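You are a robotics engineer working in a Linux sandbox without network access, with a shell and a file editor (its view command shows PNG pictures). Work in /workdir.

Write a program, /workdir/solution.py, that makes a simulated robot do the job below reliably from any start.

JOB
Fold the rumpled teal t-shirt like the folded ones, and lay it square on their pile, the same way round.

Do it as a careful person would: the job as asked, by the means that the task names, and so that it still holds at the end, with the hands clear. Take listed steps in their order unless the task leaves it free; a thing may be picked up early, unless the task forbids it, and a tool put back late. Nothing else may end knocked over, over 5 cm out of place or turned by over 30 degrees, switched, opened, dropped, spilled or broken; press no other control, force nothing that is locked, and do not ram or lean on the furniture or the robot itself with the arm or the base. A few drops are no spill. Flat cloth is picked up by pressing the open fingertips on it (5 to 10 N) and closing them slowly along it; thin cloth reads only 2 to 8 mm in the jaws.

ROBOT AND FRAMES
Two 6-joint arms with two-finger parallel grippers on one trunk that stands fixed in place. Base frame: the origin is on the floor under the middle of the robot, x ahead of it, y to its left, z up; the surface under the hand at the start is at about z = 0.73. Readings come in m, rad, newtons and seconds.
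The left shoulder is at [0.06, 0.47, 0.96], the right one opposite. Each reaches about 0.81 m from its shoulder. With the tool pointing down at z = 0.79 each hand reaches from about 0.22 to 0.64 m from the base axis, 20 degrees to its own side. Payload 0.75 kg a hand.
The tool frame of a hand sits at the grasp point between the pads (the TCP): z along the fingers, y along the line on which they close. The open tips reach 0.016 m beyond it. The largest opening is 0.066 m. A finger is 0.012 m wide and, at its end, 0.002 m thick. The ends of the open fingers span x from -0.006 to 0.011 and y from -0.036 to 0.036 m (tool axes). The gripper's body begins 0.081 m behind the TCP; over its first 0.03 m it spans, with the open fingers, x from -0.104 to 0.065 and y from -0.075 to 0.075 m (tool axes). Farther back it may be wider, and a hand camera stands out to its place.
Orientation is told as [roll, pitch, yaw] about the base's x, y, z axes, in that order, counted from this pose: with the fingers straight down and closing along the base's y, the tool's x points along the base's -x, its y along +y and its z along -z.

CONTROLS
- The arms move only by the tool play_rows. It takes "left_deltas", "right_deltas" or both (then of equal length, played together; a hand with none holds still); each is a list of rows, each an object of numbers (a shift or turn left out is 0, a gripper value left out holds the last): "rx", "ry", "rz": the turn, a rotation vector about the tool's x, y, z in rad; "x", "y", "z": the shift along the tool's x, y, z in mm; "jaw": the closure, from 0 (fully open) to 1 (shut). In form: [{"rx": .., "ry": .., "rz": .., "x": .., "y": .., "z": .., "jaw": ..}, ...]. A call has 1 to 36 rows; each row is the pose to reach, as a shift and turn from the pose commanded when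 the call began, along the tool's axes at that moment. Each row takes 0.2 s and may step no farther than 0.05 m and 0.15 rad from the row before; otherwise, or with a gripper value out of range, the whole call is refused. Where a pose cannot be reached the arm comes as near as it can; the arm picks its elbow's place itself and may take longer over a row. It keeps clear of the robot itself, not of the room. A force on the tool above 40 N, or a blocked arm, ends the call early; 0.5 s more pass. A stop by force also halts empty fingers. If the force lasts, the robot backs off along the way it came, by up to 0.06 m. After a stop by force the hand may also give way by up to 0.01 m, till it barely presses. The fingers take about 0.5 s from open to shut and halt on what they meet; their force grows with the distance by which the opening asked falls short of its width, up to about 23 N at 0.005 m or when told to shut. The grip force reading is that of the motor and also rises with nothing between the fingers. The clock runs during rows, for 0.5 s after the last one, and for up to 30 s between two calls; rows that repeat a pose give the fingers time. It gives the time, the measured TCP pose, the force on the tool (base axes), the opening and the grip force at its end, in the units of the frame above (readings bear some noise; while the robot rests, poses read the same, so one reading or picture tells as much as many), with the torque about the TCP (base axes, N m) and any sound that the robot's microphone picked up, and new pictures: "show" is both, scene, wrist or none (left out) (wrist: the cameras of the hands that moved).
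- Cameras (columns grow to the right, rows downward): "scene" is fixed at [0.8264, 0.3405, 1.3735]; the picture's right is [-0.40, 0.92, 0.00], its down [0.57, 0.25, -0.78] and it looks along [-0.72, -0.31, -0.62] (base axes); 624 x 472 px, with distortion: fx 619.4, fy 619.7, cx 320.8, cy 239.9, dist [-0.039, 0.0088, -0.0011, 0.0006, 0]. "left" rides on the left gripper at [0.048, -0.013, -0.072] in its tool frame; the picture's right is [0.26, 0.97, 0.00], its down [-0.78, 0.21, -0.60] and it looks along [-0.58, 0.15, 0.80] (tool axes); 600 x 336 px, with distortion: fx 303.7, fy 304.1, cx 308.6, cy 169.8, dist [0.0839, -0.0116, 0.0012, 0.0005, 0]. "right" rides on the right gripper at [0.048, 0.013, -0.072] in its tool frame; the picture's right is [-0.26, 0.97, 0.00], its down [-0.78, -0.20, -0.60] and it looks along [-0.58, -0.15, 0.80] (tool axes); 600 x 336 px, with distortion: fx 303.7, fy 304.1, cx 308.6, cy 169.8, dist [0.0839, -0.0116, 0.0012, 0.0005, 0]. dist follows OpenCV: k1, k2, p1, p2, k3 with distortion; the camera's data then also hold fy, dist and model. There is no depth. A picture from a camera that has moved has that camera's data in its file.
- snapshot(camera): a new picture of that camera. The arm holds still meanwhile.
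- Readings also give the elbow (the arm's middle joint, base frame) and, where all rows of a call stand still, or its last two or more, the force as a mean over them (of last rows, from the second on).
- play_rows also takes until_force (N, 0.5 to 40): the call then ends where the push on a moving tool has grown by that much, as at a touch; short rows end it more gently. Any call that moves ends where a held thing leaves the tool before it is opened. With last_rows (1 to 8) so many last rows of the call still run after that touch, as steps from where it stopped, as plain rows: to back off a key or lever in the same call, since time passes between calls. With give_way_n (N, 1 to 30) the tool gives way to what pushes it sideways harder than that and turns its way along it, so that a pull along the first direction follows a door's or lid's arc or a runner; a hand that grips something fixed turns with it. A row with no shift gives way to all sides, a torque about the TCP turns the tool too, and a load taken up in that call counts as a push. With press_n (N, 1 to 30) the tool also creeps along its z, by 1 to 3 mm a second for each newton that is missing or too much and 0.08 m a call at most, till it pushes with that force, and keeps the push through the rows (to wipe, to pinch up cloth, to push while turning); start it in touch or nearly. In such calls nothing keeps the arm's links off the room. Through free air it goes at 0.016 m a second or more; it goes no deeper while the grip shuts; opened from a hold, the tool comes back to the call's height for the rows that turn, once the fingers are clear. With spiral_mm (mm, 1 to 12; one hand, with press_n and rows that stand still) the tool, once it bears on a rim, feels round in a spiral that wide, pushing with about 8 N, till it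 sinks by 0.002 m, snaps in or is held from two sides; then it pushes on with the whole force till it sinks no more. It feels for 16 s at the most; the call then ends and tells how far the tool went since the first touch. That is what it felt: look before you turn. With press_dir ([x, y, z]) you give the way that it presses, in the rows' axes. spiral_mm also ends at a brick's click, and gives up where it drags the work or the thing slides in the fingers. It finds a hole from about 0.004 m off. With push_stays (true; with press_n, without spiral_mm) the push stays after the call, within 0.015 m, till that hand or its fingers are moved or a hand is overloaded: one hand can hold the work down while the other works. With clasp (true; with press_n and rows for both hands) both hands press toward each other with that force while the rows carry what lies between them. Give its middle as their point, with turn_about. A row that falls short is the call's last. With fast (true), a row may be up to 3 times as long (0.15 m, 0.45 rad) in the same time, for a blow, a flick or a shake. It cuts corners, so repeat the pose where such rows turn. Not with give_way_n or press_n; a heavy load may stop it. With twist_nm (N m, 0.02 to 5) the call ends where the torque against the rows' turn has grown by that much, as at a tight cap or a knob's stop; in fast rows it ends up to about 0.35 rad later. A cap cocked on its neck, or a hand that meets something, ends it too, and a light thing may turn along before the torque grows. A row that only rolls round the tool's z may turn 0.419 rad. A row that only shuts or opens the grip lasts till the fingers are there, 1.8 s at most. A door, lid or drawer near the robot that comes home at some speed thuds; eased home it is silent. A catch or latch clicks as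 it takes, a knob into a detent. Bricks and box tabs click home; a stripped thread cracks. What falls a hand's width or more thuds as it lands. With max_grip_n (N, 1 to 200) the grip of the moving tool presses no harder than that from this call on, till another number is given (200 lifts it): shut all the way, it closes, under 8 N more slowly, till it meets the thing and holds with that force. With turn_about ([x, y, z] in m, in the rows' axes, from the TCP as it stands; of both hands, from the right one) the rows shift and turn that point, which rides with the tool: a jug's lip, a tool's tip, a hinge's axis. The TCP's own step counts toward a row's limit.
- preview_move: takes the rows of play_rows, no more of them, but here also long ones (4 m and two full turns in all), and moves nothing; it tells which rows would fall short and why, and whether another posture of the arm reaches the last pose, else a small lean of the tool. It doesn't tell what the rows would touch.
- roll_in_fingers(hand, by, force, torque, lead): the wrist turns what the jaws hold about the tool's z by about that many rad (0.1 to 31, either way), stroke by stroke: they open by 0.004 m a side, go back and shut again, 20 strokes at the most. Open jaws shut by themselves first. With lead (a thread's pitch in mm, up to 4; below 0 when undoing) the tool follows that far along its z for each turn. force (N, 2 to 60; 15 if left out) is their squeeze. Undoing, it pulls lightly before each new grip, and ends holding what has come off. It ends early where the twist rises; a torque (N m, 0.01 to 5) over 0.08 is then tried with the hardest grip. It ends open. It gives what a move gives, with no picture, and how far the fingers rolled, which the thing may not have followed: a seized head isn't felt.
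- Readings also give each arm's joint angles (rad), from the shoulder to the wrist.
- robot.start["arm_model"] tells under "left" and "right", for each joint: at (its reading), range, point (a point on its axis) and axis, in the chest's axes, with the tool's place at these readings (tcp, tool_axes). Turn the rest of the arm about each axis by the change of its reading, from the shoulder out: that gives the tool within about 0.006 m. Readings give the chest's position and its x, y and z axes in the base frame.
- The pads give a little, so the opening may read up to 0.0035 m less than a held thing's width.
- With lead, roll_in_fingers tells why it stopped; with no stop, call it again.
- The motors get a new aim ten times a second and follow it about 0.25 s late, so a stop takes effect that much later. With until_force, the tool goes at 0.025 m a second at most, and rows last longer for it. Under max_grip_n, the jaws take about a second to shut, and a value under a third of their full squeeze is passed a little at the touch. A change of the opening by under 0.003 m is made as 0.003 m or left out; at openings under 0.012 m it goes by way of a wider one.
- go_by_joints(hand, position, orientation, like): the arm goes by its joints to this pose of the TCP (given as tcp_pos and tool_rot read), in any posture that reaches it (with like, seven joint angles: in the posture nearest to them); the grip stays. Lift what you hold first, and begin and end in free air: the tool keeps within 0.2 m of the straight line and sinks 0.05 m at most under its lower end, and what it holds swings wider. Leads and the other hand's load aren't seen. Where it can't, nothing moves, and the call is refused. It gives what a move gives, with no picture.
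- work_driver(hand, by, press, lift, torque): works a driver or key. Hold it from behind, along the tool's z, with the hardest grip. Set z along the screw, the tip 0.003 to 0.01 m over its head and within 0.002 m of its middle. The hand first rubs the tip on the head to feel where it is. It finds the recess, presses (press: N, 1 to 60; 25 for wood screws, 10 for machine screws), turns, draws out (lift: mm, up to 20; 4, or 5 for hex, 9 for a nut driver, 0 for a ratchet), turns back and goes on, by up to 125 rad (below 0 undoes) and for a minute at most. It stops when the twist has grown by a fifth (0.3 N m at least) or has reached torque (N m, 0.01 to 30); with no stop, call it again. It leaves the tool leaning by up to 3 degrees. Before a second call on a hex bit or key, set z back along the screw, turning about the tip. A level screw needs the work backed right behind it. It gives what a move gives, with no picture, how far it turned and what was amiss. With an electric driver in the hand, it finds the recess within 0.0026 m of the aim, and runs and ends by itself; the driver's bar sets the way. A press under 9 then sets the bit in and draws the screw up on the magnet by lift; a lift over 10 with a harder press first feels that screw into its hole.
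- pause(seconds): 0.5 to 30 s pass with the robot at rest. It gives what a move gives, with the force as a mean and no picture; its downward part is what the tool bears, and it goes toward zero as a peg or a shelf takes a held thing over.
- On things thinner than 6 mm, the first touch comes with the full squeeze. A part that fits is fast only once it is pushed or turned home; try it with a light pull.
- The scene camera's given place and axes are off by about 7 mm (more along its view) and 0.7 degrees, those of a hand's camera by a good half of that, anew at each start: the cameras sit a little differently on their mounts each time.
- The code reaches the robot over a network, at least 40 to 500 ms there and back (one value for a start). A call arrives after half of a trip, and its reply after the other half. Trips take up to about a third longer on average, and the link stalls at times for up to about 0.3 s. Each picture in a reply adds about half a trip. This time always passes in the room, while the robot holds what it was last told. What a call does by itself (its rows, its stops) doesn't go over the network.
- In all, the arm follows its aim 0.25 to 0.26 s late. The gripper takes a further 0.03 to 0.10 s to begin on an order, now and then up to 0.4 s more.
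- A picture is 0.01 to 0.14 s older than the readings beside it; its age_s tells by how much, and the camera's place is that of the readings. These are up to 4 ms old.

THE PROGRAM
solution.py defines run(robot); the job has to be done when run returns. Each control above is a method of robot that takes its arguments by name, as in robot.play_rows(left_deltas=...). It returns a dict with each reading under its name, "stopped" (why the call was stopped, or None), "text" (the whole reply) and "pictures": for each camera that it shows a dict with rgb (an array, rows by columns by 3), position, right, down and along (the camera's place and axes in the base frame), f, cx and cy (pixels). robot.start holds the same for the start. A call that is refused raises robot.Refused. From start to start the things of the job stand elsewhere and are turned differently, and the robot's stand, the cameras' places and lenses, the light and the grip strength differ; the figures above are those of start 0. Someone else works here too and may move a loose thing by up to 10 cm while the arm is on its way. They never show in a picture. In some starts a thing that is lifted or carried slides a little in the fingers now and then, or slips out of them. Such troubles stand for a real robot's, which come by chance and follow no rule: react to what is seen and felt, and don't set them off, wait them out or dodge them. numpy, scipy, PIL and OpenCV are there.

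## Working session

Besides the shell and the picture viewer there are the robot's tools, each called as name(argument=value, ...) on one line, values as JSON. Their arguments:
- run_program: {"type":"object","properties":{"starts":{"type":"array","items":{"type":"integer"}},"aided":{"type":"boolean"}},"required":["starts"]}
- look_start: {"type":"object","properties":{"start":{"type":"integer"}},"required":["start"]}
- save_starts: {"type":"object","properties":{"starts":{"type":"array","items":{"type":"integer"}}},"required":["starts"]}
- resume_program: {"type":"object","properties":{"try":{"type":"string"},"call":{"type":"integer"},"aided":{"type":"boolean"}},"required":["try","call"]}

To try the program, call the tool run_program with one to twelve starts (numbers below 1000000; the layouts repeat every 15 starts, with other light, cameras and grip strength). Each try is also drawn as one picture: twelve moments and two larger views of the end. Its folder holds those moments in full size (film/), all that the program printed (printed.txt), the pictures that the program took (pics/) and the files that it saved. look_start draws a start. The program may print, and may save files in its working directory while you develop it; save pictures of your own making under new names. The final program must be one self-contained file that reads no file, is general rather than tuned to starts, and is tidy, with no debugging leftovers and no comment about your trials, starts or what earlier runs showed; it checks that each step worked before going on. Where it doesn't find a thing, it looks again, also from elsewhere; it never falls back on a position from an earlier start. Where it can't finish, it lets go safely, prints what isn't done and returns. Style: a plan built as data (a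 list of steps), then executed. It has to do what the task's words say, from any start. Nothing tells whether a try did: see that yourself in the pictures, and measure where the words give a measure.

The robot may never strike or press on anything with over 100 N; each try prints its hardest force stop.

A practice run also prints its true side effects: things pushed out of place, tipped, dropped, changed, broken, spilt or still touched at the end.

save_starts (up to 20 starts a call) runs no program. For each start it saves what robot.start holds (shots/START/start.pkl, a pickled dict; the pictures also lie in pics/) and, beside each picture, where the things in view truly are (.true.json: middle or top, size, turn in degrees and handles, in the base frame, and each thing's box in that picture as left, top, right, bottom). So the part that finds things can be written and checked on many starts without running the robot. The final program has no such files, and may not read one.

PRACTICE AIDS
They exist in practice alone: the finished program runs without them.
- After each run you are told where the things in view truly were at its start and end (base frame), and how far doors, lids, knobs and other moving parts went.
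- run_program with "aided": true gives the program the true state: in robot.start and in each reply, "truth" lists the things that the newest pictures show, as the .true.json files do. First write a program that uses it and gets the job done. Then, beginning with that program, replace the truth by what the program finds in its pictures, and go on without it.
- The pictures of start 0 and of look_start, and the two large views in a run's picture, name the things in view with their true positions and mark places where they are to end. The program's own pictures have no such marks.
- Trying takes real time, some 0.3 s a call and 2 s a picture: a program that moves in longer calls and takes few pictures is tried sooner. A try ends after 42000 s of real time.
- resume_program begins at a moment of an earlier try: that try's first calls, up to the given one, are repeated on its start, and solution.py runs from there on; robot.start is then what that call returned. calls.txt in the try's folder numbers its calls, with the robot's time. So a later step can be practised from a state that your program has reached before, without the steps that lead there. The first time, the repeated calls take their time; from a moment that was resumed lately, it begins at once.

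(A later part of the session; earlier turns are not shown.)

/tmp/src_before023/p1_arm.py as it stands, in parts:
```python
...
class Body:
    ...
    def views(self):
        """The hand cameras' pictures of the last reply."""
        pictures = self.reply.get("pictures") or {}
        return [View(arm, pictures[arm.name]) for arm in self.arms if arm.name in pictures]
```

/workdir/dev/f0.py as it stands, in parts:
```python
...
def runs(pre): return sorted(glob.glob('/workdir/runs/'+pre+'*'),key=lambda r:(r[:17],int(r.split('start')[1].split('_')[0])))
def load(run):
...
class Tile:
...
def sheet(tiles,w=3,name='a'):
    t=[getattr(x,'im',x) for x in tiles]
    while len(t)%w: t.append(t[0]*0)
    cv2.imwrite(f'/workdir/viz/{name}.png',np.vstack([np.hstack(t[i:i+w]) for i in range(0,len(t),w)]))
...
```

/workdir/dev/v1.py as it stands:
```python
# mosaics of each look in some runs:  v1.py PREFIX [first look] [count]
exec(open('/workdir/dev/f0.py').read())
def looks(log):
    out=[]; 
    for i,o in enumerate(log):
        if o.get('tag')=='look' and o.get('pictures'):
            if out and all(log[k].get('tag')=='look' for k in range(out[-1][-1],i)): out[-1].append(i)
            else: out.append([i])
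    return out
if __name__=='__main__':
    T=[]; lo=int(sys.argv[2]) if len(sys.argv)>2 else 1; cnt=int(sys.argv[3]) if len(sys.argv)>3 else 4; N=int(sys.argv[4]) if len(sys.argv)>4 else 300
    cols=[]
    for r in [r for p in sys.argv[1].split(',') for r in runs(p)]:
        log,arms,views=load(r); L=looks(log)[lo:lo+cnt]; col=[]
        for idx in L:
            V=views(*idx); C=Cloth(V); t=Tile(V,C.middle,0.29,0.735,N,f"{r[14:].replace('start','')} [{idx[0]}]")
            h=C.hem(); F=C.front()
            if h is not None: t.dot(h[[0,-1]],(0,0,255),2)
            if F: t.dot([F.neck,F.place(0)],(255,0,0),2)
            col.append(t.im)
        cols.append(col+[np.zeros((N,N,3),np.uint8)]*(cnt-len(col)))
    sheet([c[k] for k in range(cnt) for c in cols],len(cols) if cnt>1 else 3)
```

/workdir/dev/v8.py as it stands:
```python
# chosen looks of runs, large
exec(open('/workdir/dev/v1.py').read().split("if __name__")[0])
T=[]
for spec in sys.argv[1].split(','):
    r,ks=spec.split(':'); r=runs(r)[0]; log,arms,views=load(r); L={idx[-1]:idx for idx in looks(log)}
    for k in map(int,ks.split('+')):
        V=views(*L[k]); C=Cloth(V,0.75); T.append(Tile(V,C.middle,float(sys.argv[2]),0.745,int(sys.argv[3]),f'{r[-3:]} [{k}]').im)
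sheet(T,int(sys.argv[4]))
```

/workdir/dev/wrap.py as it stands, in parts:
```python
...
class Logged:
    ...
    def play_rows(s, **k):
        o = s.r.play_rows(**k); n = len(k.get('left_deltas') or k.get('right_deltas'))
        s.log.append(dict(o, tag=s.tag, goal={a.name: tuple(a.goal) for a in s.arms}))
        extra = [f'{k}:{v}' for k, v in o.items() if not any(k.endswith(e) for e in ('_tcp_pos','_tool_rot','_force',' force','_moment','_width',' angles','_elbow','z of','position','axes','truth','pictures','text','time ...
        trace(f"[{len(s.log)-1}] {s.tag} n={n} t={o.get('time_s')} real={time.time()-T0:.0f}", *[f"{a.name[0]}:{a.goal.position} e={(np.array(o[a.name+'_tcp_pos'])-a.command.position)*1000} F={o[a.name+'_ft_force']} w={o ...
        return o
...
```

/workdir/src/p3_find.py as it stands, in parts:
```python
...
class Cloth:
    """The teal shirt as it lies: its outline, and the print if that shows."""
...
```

run_program(starts=[105,106,107,111,113,115], aided=true)

```text
start 105: the program ran to its end; ended at 255 s after 81 calls; force stops 0; side effects: none; picture: runs/023_start105/film.png
truly, at the start (base frame, m): small teal t-shirt middle [0.417, 0.136, 0.762], its own corners (two of the hem, then the upper outer ends) [[0.346, 0.1, 0.731], [0.409, 0.137, 0.731], [0.502, 0.066, 0.731], [0.335, 0.184, 0.731]], the middle of its top edge [0.503, 0.15, 0.735], 20% lying open
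truly, at the end (base frame, m): small teal t-shirt middle [0.477, 0.025, 0.74], its own corners (two of the hem, then the upper outer ends) [[0.471, 0.119, 0.733], [0.547, 0.098, 0.732], [0.511, 0.032, 0.731], [0.514, 0.05, 0.744]], the middle of its top edge [0.463, 0.138, 0.732], 32% lying open
truly, parts that move: coffee mill drawer slides from 0 (shut) to 70 (open) mm: -0 at the start, -0 to -0 on the way, -0 at the end
  [3] 0min A 0.028
shake_out
    cost 6.8 [0.41+0.13j 0.32+0.2j ] [146.  72.]
    grip [0.0061, 0.0038]
    span 0.397
    held [0.0034, 0.0038]
  [24] 14min A 0.089 part hem
lay_flat
    cost 4.8 [0.56+0.16j 0.32+0.22j] [72. 60.]
    grip [0.002, 0.002]
    held [0.0016, 0.0013]
  [33] 19min A 0.137 hem flat L 0.435 hw 0.162 0.147 bow 0.002 emb 0.009 over -0.001
halve
    cost 1.5 [0.49+0.11j 0.39-0.04j] [ 61. 120.]
    grip [0.0043, 0.0038]
    held [0.004, 0.0038]
  [42] 24min A 0.079 hem half L 0.228 hw 0.161 0.166 bow 0.002 emb -0.003 over -0.001
wrap 0.345
    cost 0.4 [0.42+0.08j 0.4 +0.08j] [29. 42.]
    grip [0.0068, 0.0077]
    held [0.0068, 0.0068]
  [55] 32min A 0.031 pkg 0.156x0.218 out 0.005
wrap 0.345
    cost 0.3 [0.41+0.08j 0.43+0.08j] [42. 72.]
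    grip [0.0081, 0.0067]
    held [0.0074, 0.0063]
  [68] 41min A 0.040 pkg 0.193x0.221 out 0.002
wrap 0.36
    cost 0.1 [0.43+0.08j 0.4 +0.04j] [73. 84.]
    grip [0.0079, 0.0081]
    held [0.0074, 0.0072]
  [81] 54min A 0.044 pkg 0.214x0.211 out 0.009
{'centre': [0.477, 0.025, 0.74], 'corners': [[0.371, -0.067, 0.744], [0.595, -0.08, 0.745], [0.588, 0.105, 0.743], [0.389, 0.149, 0.747]], 'top_z': 0.758, 'neck': [0.463, 0.138, 0.732]} b[0.772, -0.23]-42 o[0.772, -0.237]-40

start 106: the program ran to its end; ended at 310 s after 99 calls; force stops 0; side effects: none; picture: runs/023_start106/film.png
truly, at the start (base frame, m): small teal t-shirt middle [0.434, 0.141, 0.762], its own corners (two of the hem, then the upper outer ends) [[0.355, 0.149, 0.731], [0.428, 0.145, 0.731], [0.468, 0.035, 0.731], [0.392, 0.225, 0.731]], the middle of its top edge [0.514, 0.105, 0.735], 21% lying open; folded orange t-shirt middle [0.421, -0.362, 0.769], turned -91.0 degrees; folded yellow t-shirt middle [0.431, -0.36, 0.748], turned -94.0 degrees; linen board middle [0.426, -0.357, 0.734], turned -92.0 degrees
truly, at the end (base frame, m): small teal t-shirt middle [0.393, -0.368, 0.793], its own corners (two of the hem, then the upper outer ends) [[0.489, -0.324, 0.781], [0.477, -0.37, 0.79], [0.417, -0.351, 0.805], [0.444, -0.386, 0.781]], the middle of its top edge [0.502, -0.378, 0.785], 27% lying open
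  [3] 0min A 0.028
shake_out
    cost 0.8 [0.43+0.14j 0.29+0.03j] [114.  90.]
    grip [0.0047, 0.0038]
    span 0.44
    held [0.0038, 0.0036]
  [14] 9min A 0.094 hem
lay_flat
    cost 1.1 [0.53+0.04j 0.27+0.03j] [89. 84.]
    grip [0.0034, 0.0027]
    held [0.0029, 0.0023]
  [33] 15min A 0.140 hem flat L 0.439 hw 0.163 0.154 bow 0.002 emb 0.004 over -0.002
halve
    cost 9.9 [0.45+0.j   0.45+0.22j] [82.  0.]
    grip [0.0032, 0.0055]
    held [0.0031, 0.0043]
  [43] 21min A 0.074 hem half L 0.230 hw 0.162 0.167 bow 0.002 emb -0.001 over -0.002
    pile (0.421-0.362j) -1 b[0.426, -0.357]-92 o[0.421, -0.362]-91
    pile (0.403-0.258j) -3 b[0.408, -0.253]-94 o[0.403, -0.259]-93
    pile (0.384-0.146j) -3 b[0.389, -0.141]-94 o[0.384, -0.149]-93
  [65] 24min A 0.074 half L 0.230 hw 0.161 0.170 bow 0.002 emb -0.003 over -0.002
    cost 8.1 [0.37+0.14j 0.37-0.23j] [ 87. 176.]
    grip [0.0061, 0.0069]
    held [0.0046, 0.0072]
  [77] 34min A 0.036 pkg 0.179x0.216 out 0.002 off (-0.007-0.016j) 0.09
stacked False
    pile (0.383-0.146j) -4 b[0.389, -0.141]-94 o[0.384, -0.149]-92
    pile (0.384-0.261j) 2 b[0.389, -0.256]-88 o[0.385, -0.264]-86
    pile (0.407-0.351j) 0 b[0.413, -0.353]-90 o[0.407, -0.355]-88
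  [99] 38min A 0.036 pkg 0.178x0.213 out 0.002 off (-0.008-0.016j) 0.08
done False
{'centre': [0.393, -0.368, 0.793], 'corners': [[0.287, -0.303, 0.8], [0.305, -0.459, 0.79], [0.503, -0.449, 0.795], [0.481, -0.26, 0.784]], 'top_z': 0.817, 'neck': [0.502, -0.378, 0.785]} b[0.413, -0.353]-90 o[0.407, -0.355]-88

start 107: the program ran to its end; ended at 245 s after 71 calls; force stops 0; side effects: none; picture: runs/023_start107/film.png
truly, at the start (base frame, m): small teal t-shirt middle [0.329, -0.015, 0.762], its own corners (two of the hem, then the upper outer ends) [[0.251, -0.007, 0.731], [0.323, -0.011, 0.731], [0.362, -0.121, 0.731], [0.288, 0.07, 0.731]], the middle of its top edge [0.408, -0.051, 0.735], 21% lying open; folded orange t-shirt middle [0.37, -0.51, 0.769], turned -89.0 degrees; folded yellow t-shirt middle [0.38, -0.505, 0.748], turned -91.0 degrees; linen board middle [0.375, -0.505, 0.734], turned -90.0 degrees
truly, at the end (base frame, m): small teal t-shirt middle [0.341, -0.07, 0.741], its own corners (two of the hem, then the upper outer ends) [[0.404, -0.165, 0.732], [0.331, -0.152, 0.732], [0.333, -0.074, 0.733], [0.296, -0.117, 0.744]], the middle of its top edge [0.395, -0.172, 0.735], 30% lying open
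  [3] 0min A 0.028
shake_out
    cost 0.5 [0.32-0.02j 0.31-0.05j] [114.  96.]
    grip [0.0042, 0.0044]
    span 0.44
    held [0.0038, 0.0042]
  [14] 10min A 0.081 hem
lay_flat
    cost 1.2 [0.51+0.01j 0.26-0.j  ] [80. 90.]
    grip [0.0022, 0.0018]
    held [0.0022, 0.0018]
  [23] 15min A 0.142 hem flat L 0.438 hw 0.151 0.161 bow 0.002 emb 0.003 over -0.000
halve
    cost 1.6 [0.43-0.j  0.29-0.1j] [90. 72.]
    grip [0.005, 0.004]
    held [0.0042, 0.0036]
  [32] 21min A 0.075 hem half L 0.229 hw 0.162 0.166 bow 0.001 emb 0.002 over -0.002
wrap 0.345
    cost 1.1 [0.4 -0.04j 0.42-0.08j] [160. 138.]
    grip [0.0064, 0.006]
    held [0.0062, 0.0056]
  [45] 31min A 0.037 pkg 0.177x0.225 out 0.009
wrap 0.345
    cost 0.5 [0.43-0.09j 0.4 -0.12j] [136. 132.]
    grip [0.0068, 0.0076]
    held [0.0064, 0.0068]
  [58] 42min A 0.041 pkg 0.194x0.226 out 0.006
wrap 0.36
    cost 0.3 [0.4 -0.11j 0.42-0.05j] [132. 108.]
    grip [0.0086, 0.0074]
    held [0.0078, 0.0068]
  [71] 57min A 0.042 pkg 0.198x0.229 out 0.005
{'centre': [0.341, -0.07, 0.741], 'corners': [[0.203, -0.016, 0.737], [0.279, -0.187, 0.746], [0.467, -0.148, 0.746], [0.402, 0.05, 0.743]], 'top_z': 0.764, 'neck': [0.395, -0.172, 0.735]} b[0.375, -0.505]-90 o[0.37, -0.51]-89

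start 111: the program ran to its end; ended at 235 s after 72 calls; force stops 0; side effects: pile board was pushed out of place; picture: runs/023_start111/film.png
truly, at the start (base frame, m): small teal t-shirt middle [0.402, 0.015, 0.762], its own corners (two of the hem, then the upper outer ends) [[0.325, 0.035, 0.731], [0.396, 0.02, 0.731], [0.419, -0.094, 0.731], [0.373, 0.105, 0.731]], the middle of its top edge [0.475, -0.032, 0.735], 21% lying open; folded orange t-shirt middle [0.381, -0.511, 0.769], turned -91.0 degrees; folded yellow t-shirt middle [0.391, -0.509, 0.748], turned -94.0 degrees; linen board middle [0.386, -0.507, 0.734], turned -92.0 degrees
truly, at the end (base frame, m): small teal t-shirt middle [0.409, -0.154, 0.799], its own corners (two of the hem, then the upper outer ends) [[0.437, -0.11, 0.802], [0.487, -0.195, 0.743], [0.441, -0.171, 0.782], [0.445, -0.163, 0.809]], the middle of its top edge [0.476, -0.135, 0.776], 19% lying open; folded orange t-shirt middle [0.338, -0.157, 0.769], turned -94.0 degrees; folded yellow t-shirt middle [0.348, -0.157, 0.748], turned -96.0 degrees; linen board middle [0.343, -0.144, 0.734], turned -96.0 degrees
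truly, parts that move: coffee mill drawer slides from 0 (shut) to 70 (open) mm: -0 at the start, -0 to -0 on the way, -0 at the end
  [3] 0min A 0.027
shake_out
    cost 0.3 [0.4 +0.01j 0.31-0.05j] [106.  96.]
    grip [0.0054, 0.0044]
    span 0.44
    held [0.0048, 0.0043]
  [14] 10min A 0.091 hem
lay_flat
    cost 1.2 [0.53-0.01j 0.26-0.j  ] [97. 90.]
    grip [0.0026, 0.0029]
    held [0.0024, 0.0024]
  [23] 14min A 0.137 hem flat L 0.439 hw 0.159 0.156 bow 0.002 emb 0.001 over -0.002
halve
    cost 4.9 [0.43-0.01j 0.45+0.19j] [90. -6.]
    grip [0.0049, 0.0043]
    held [0.0039, 0.0039]
  [32] 20min A 0.075 hem half L 0.235 hw 0.154 0.175 bow 0.002 emb -0.010 over -0.002
    pile (0.372-0.516j) -1 b[0.386, -0.507]-92 o[0.381, -0.511]-91
    pile (0.356-0.4j) -3 b[0.369, -0.389]-95 o[0.364, -0.396]-94
    pile (0.341-0.284j) -3 b[0.352, -0.269]-96 o[0.348, -0.279]-94
    pile (0.332-0.161j) -3 b[0.343, -0.144]-96 o[0.338, -0.157]-94
  [62] 24min A 0.074 half L 0.235 hw 0.153 0.174 bow 0.002 emb -0.010 over -0.002
    cost 6.5 [0.53+0.09j 0.32-0.08j] [ 82. 176.]
    grip [0.0088, 0.0061]
    held [0.0, 0.0053]
  [72] 33min A 0.024
stacked False
{'centre': [0.409, -0.154, 0.799], 'corners': [[0.292, -0.178, 0.784], [0.484, -0.254, 0.774], [0.506, -0.197, 0.779], [0.432, -0.039, 0.791]], 'top_z': 0.838, 'neck': [0.476, -0.135, 0.776]} b[0.343, -0.144]-96 o[0.338, -0.157]-94

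start 113: the program ran to its end; ended at 246 s after 71 calls; force stops 0; side effects: none; picture: runs/023_start113/film.png
truly, at the start (base frame, m): small teal t-shirt middle [0.351, 0.192, 0.762], its own corners (two of the hem, then the upper outer ends) [[0.275, 0.168, 0.731], [0.343, 0.194, 0.731], [0.422, 0.108, 0.731], [0.279, 0.253, 0.731]], the middle of its top edge [0.437, 0.19, 0.735], 21% lying open; folded orange t-shirt middle [0.37, -0.31, 0.769], turned -89.0 degrees; folded yellow t-shirt middle [0.38, -0.305, 0.748], turned -91.0 degrees; linen board middle [0.375, -0.305, 0.734], turned -90.0 degrees
truly, at the end (base frame, m): small teal t-shirt middle [0.483, 0.006, 0.741], its own corners (two of the hem, then the upper outer ends) [[0.56, -0.073, 0.732], [0.487, -0.071, 0.736], [0.542, -0.046, 0.741], [0.514, -0.006, 0.731]], the middle of its top edge [0.445, -0.111, 0.732], 32% lying open; folded orange t-shirt middle [0.37, -0.31, 0.769], turned -89.0 degrees
  [3] 0min A 0.027
shake_out
    cost 2.8 [0.35+0.19j 0.31+0.09j] [136.  84.]
    grip [0.004, 0.0032]
    span 0.44
    held [0.0032, 0.0029]
  [14] 12min A 0.091 hem
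lay_flat
    cost 1.2 [0.53+0.08j 0.26+0.06j] [74. 90.]
    grip [0.0025, 0.0018]
    held [0.0022, 0.0018]
  [23] 16min A 0.139 hem flat L 0.438 hw 0.150 0.162 bow 0.001 emb 0.007 over -0.002
halve
    cost 13.7 [0.44+0.07j 0.34+0.12j] [91. 36.]
    grip [0.004, 0.0047]
    held [0.0036, 0.0025]
  [32] 22min A 0.076 hem half L 0.237 hw 0.146 0.175 bow 0.001 emb -0.000 over -0.002
wrap 0.345
    cost 5.8 [0.33+0.01j 0.42-0.05j] [125. 114.]
    grip [0.0083, 0.0058]
    held [0.0036, 0.005]
  [45] 31min A 0.041 pkg 0.198x0.230 out 0.009
wrap 0.345
    cost 0.2 [0.41-0.06j 0.39-0.02j] [115. 108.]
    grip [0.0054, 0.0058]
    held [0.005, 0.0054]
  [58] 39min A 0.041 pkg 0.196x0.224 out 0.014
wrap 0.36
    cost 0.1 [0.38-0.02j 0.42-0.j  ] [104.  90.]
    grip [0.0083, 0.0058]
    held [0.0072, 0.0054]
  [71] 54min A 0.044 pkg 0.225x0.207 out 0.009
{'centre': [0.483, 0.006, 0.741], 'corners': [[0.388, 0.106, 0.746], [0.382, -0.115, 0.754], [0.589, -0.077, 0.743], [0.593, 0.107, 0.754]], 'top_z': 0.762, 'neck': [0.445, -0.111, 0.732]} b[0.375, -0.305]-90 o[0.37, -0.31]-89

start 115: the program ran to its end; ended at 354 s after 104 calls; force stops 0; side effects: none; picture: runs/023_start115/film.png
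truly, at the start (base frame, m): small teal t-shirt middle [0.431, 0.09, 0.762], its own corners (two of the hem, then the upper outer ends) [[0.356, 0.118, 0.731], [0.426, 0.096, 0.731], [0.436, -0.02, 0.731], [0.412, 0.183, 0.731]], the middle of its top edge [0.498, 0.036, 0.735], 21% lying open; folded orange t-shirt middle [0.479, -0.411, 0.769], turned -93.0 degrees; folded yellow t-shirt middle [0.489, -0.411, 0.748], turned -95.0 degrees; linen board middle [0.484, -0.407, 0.734], turned -94.0 degrees
truly, at the end (base frame, m): small teal t-shirt middle [0.452, -0.428, 0.794], its own corners (two of the hem, then the upper outer ends) [[0.543, -0.4, 0.781], [0.517, -0.434, 0.797], [0.454, -0.388, 0.806], [0.499, -0.432, 0.781]], the middle of its top edge [0.565, -0.406, 0.784], 27% lying open; folded orange t-shirt middle [0.463, -0.406, 0.769], turned -77.0 degrees
  [3] 0min A 0.028
shake_out
    cost 0.4 [0.42+0.09j 0.31-0.j  ] [100.  90.]
    grip [0.0034, 0.0046]
    span 0.44
    held [0.003, 0.0042]
  [14] 9min A 0.092 hem
lay_flat
    cost 1.3 [0.54+0.02j 0.31-0.02j] [81. 90.]
    grip [0.0026, 0.0023]
    held [0.0024, 0.0019]
  [23] 14min A 0.138 hem flat L 0.438 hw 0.152 0.163 bow 0.001 emb 0.001 over -0.001
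halve
    cost 16.2 [0.49-0.02j 0.48+0.2j ] [92.  0.]
    grip [0.0046, 0.0046]
    held [0.0038, 0.0038]
  [32] 20min A 0.076 hem half L 0.238 hw 0.157 0.169 bow 0.003 emb -0.002 over -0.000
    pile (0.476-0.413j) -3 b[0.484, -0.407]-94 o[0.479, -0.411]-93
    pile (0.449-0.335j) -6 b[0.456, -0.329]-98 o[0.45, -0.334]-96
    pile (0.418-0.248j) -7 b[0.426, -0.242]-99 o[0.421, -0.247]-97
    pile (0.395-0.152j) -7 b[0.401, -0.147]-98 o[0.396, -0.153]-96
  [62] 24min A 0.076 half L 0.240 hw 0.161 0.170 bow 0.002 emb -0.002 over -0.002
    cost 5.1 [0.4 +0.12j 0.38-0.24j] [ 87. 173.]
    grip [0.0054, 0.0047]
    held [0.0038, 0.0046]
  [74] 33min A 0.036 pkg 0.174x0.233 out 0.006 off (-0.011-0.017j) 0.03
stacked False
    pile (0.397-0.152j) -7 b[0.401, -0.147]-98 o[0.396, -0.153]-95
    pile (0.394-0.286j) 0 b[0.402, -0.28]-89 o[0.397, -0.286]-87
    pile (0.421-0.338j) 6 b[0.428, -0.335]-83 o[0.422, -0.339]-81
    pile (0.46-0.406j) 11 b[0.47, -0.403]-79 o[0.463, -0.406]-77
  [104] 40min A 0.036 pkg 0.174x0.230 out 0.003 off (-0.01-0.015j) 0.03
done False
{'centre': [0.452, -0.428, 0.794], 'corners': [[0.335, -0.416, 0.791], [0.364, -0.529, 0.796], [0.576, -0.49, 0.785], [0.532, -0.309, 0.796]], 'top_z': 0.82, 'neck': [0.565, -0.406, 0.784]} b[0.47, -0.403]-79 o[0.463, -0.406]-77
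```

```bash
cd /workdir; python dev/v8.py 023_start105:42+55+68+81,023_start107:32+45+58+71,023_start113:32+45+58+71 0.24 380 4
```

```text
(no output)
```

View /workdir/viz/a.png

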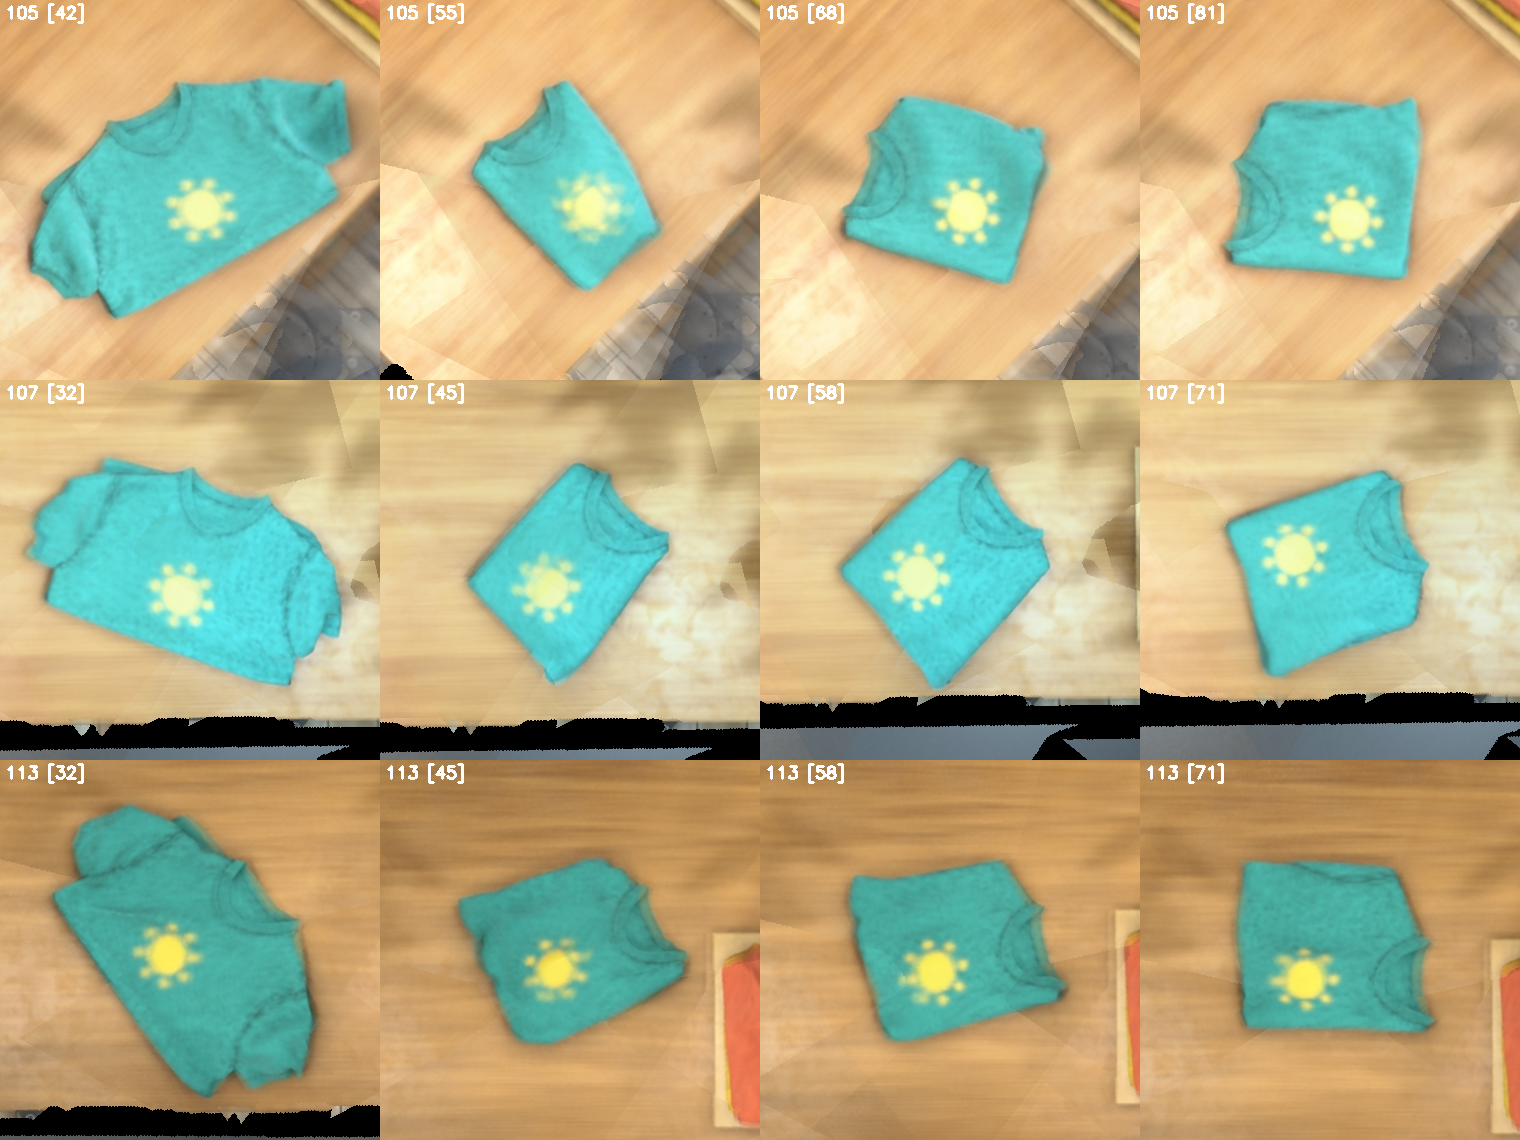

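```bash
cd /workdir; cat > dev/v9.py <<'EOF'
# scene pictures (full frame) and look mosaics of several runs: RUN:first-last
exec(open('/workdir/dev/v1.py').read().split("if __name__")[0])
T=[]; N=int(sys.argv[2]); W=int(sys.argv[3])
for spec in sys.argv[1].split(','):
    r,ks=spec.split(':'); r=runs(r)[0]; log,arms,views=load(r); L={idx[-1]:idx for idx in looks(log)}; a,b=map(int,ks.split('-'))
    for i in range(a,b+1):
        o=log[i]; P=o.get('pictures') or {}
        if 'scene' in P and min(o[h+'_tcp_pos'][2] for h in ('left','right'))<2:
            im=np.ascontiguousarray(P['scene']['rgb'][:,:472,::-1]); im=cv2.resize(im,(N,N),interpolation=cv2.INTER_AREA); cv2.putText(im,f'{r[-3:]} {i}',(5,18),0,0.6,(255,255,255),2); T.append(im)
        if i in L:
            V=views(*L[i]); z=0.8 if len(V)==3 else 0.745; C=Cloth(V,z); T.append(Tile(V,C.middle,0.2,z,N,f'[{i}]').im)
    while len(T)%W: T.append(T[0]*0)
sheet(T,W)
EOF
python dev/v9.py 023_start106:68-77,023_start115:65-74,023_start111:64-72 310 5; grep -E "^\[(6[3-9]|7[0-2])\]" runs/023_start111/trace.txt | cut -c1-330
```

```text
[63] stack n=22 t=200.5 real=1449 l:[0.547 0.178 0.888] e=[0.049 1.466 3.995] F=[-14.5, 7.3, 0.0] w=0.0568 r:[ 0.519 -0.002  0.888] e=[ -0.008  -1.076 -11.474] F=[-10.1, -9.5, 0.5] w=0.0539 scene
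[64] stack n=4 t=202.2 real=1455 l:[0.547 0.178 0.783] e=[ 2.663 -3.628  7.595] F=[2.8, -0.8, 3.3] w=0.0568 r:[ 0.519 -0.002  0.783] e=[ 4.605  2.611 -5.867] F=[2.6, 2.6, 4.0] w=0.0539 scene right left
[65] stack n=5 t=208.8 real=1636 l:[0.547 0.178 0.74 ] e=[ 7.154 -7.69  18.055] F=[0.3, 0.6, 14.0] w=0.0088 r:[ 0.519 -0.002  0.74 ] e=[6.339 8.231 3.076] F=[1.0, 1.4, 8.2] w=0.0061 scene
[66] stack n=24 t=211.0 real=1700 l:[ 0.225 -0.08   1.129] e=[ 312.762  255.525 -250.755] F=[-4.1, 0.7, -1.3] w=0.0 r:[ 0.417 -0.111  1.13 ] e=[  98.386  106.981 -266.46 ] F=[-6.2, -6.2, -1.1] w=0.006 stopped:stopped in row 4 (left hand): the held thing left the tool; the commanded pose is now the measured one stopped in row 4 (
[67] stack n=32 t=218.1 real=1878 l:[ 0.228 -0.07   0.818] e=[ 1.666 -1.69   0.765] F=[-3.5, 17.8, 0.7] w=0.0 r:[ 0.421 -0.084  0.817] e=[3.873 3.948 8.988] F=[3.0, 4.4, 3.9] w=0.0053 scene
[68] stack n=6 t=220.2 real=1938 l:[ 0.228 -0.055  0.958] e=[  1.824  -1.352 -22.52 ] F=[0.5, -1.4, -5.9] w=0.0299 r:[ 0.422 -0.069  0.957] e=[ -0.012   0.627 -15.354] F=[-2.6, -1.8, -6.3] w=0.0303 scene
[69] look n=13 t=223.5 real=1966 l:[0.28 0.29 1.2 ] e=[ 1.74  -0.736 -2.782] F=[10.1, -3.0, 6.0] w=0.0299
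[70] look n=15 t=227.1 real=1976 r:[ 0.476 -0.262  1.195] e=[ 1.761 -1.369 -7.254] F=[16.9, 5.7, 11.9] w=0.066 right
[71] look n=12 t=230.3 real=1985 r:[ 0.144 -0.182  1.192] e=[-1.364 -1.058 -2.348] F=[2.7, 5.7, 7.4] w=0.066 right
[72] look n=17 t=234.4 real=1995 r:[ 0.478 -0.378  1.034] e=[-3.142 -0.972  2.891] F=[-4.2, 0.5, 1.7] w=0.066 right
```

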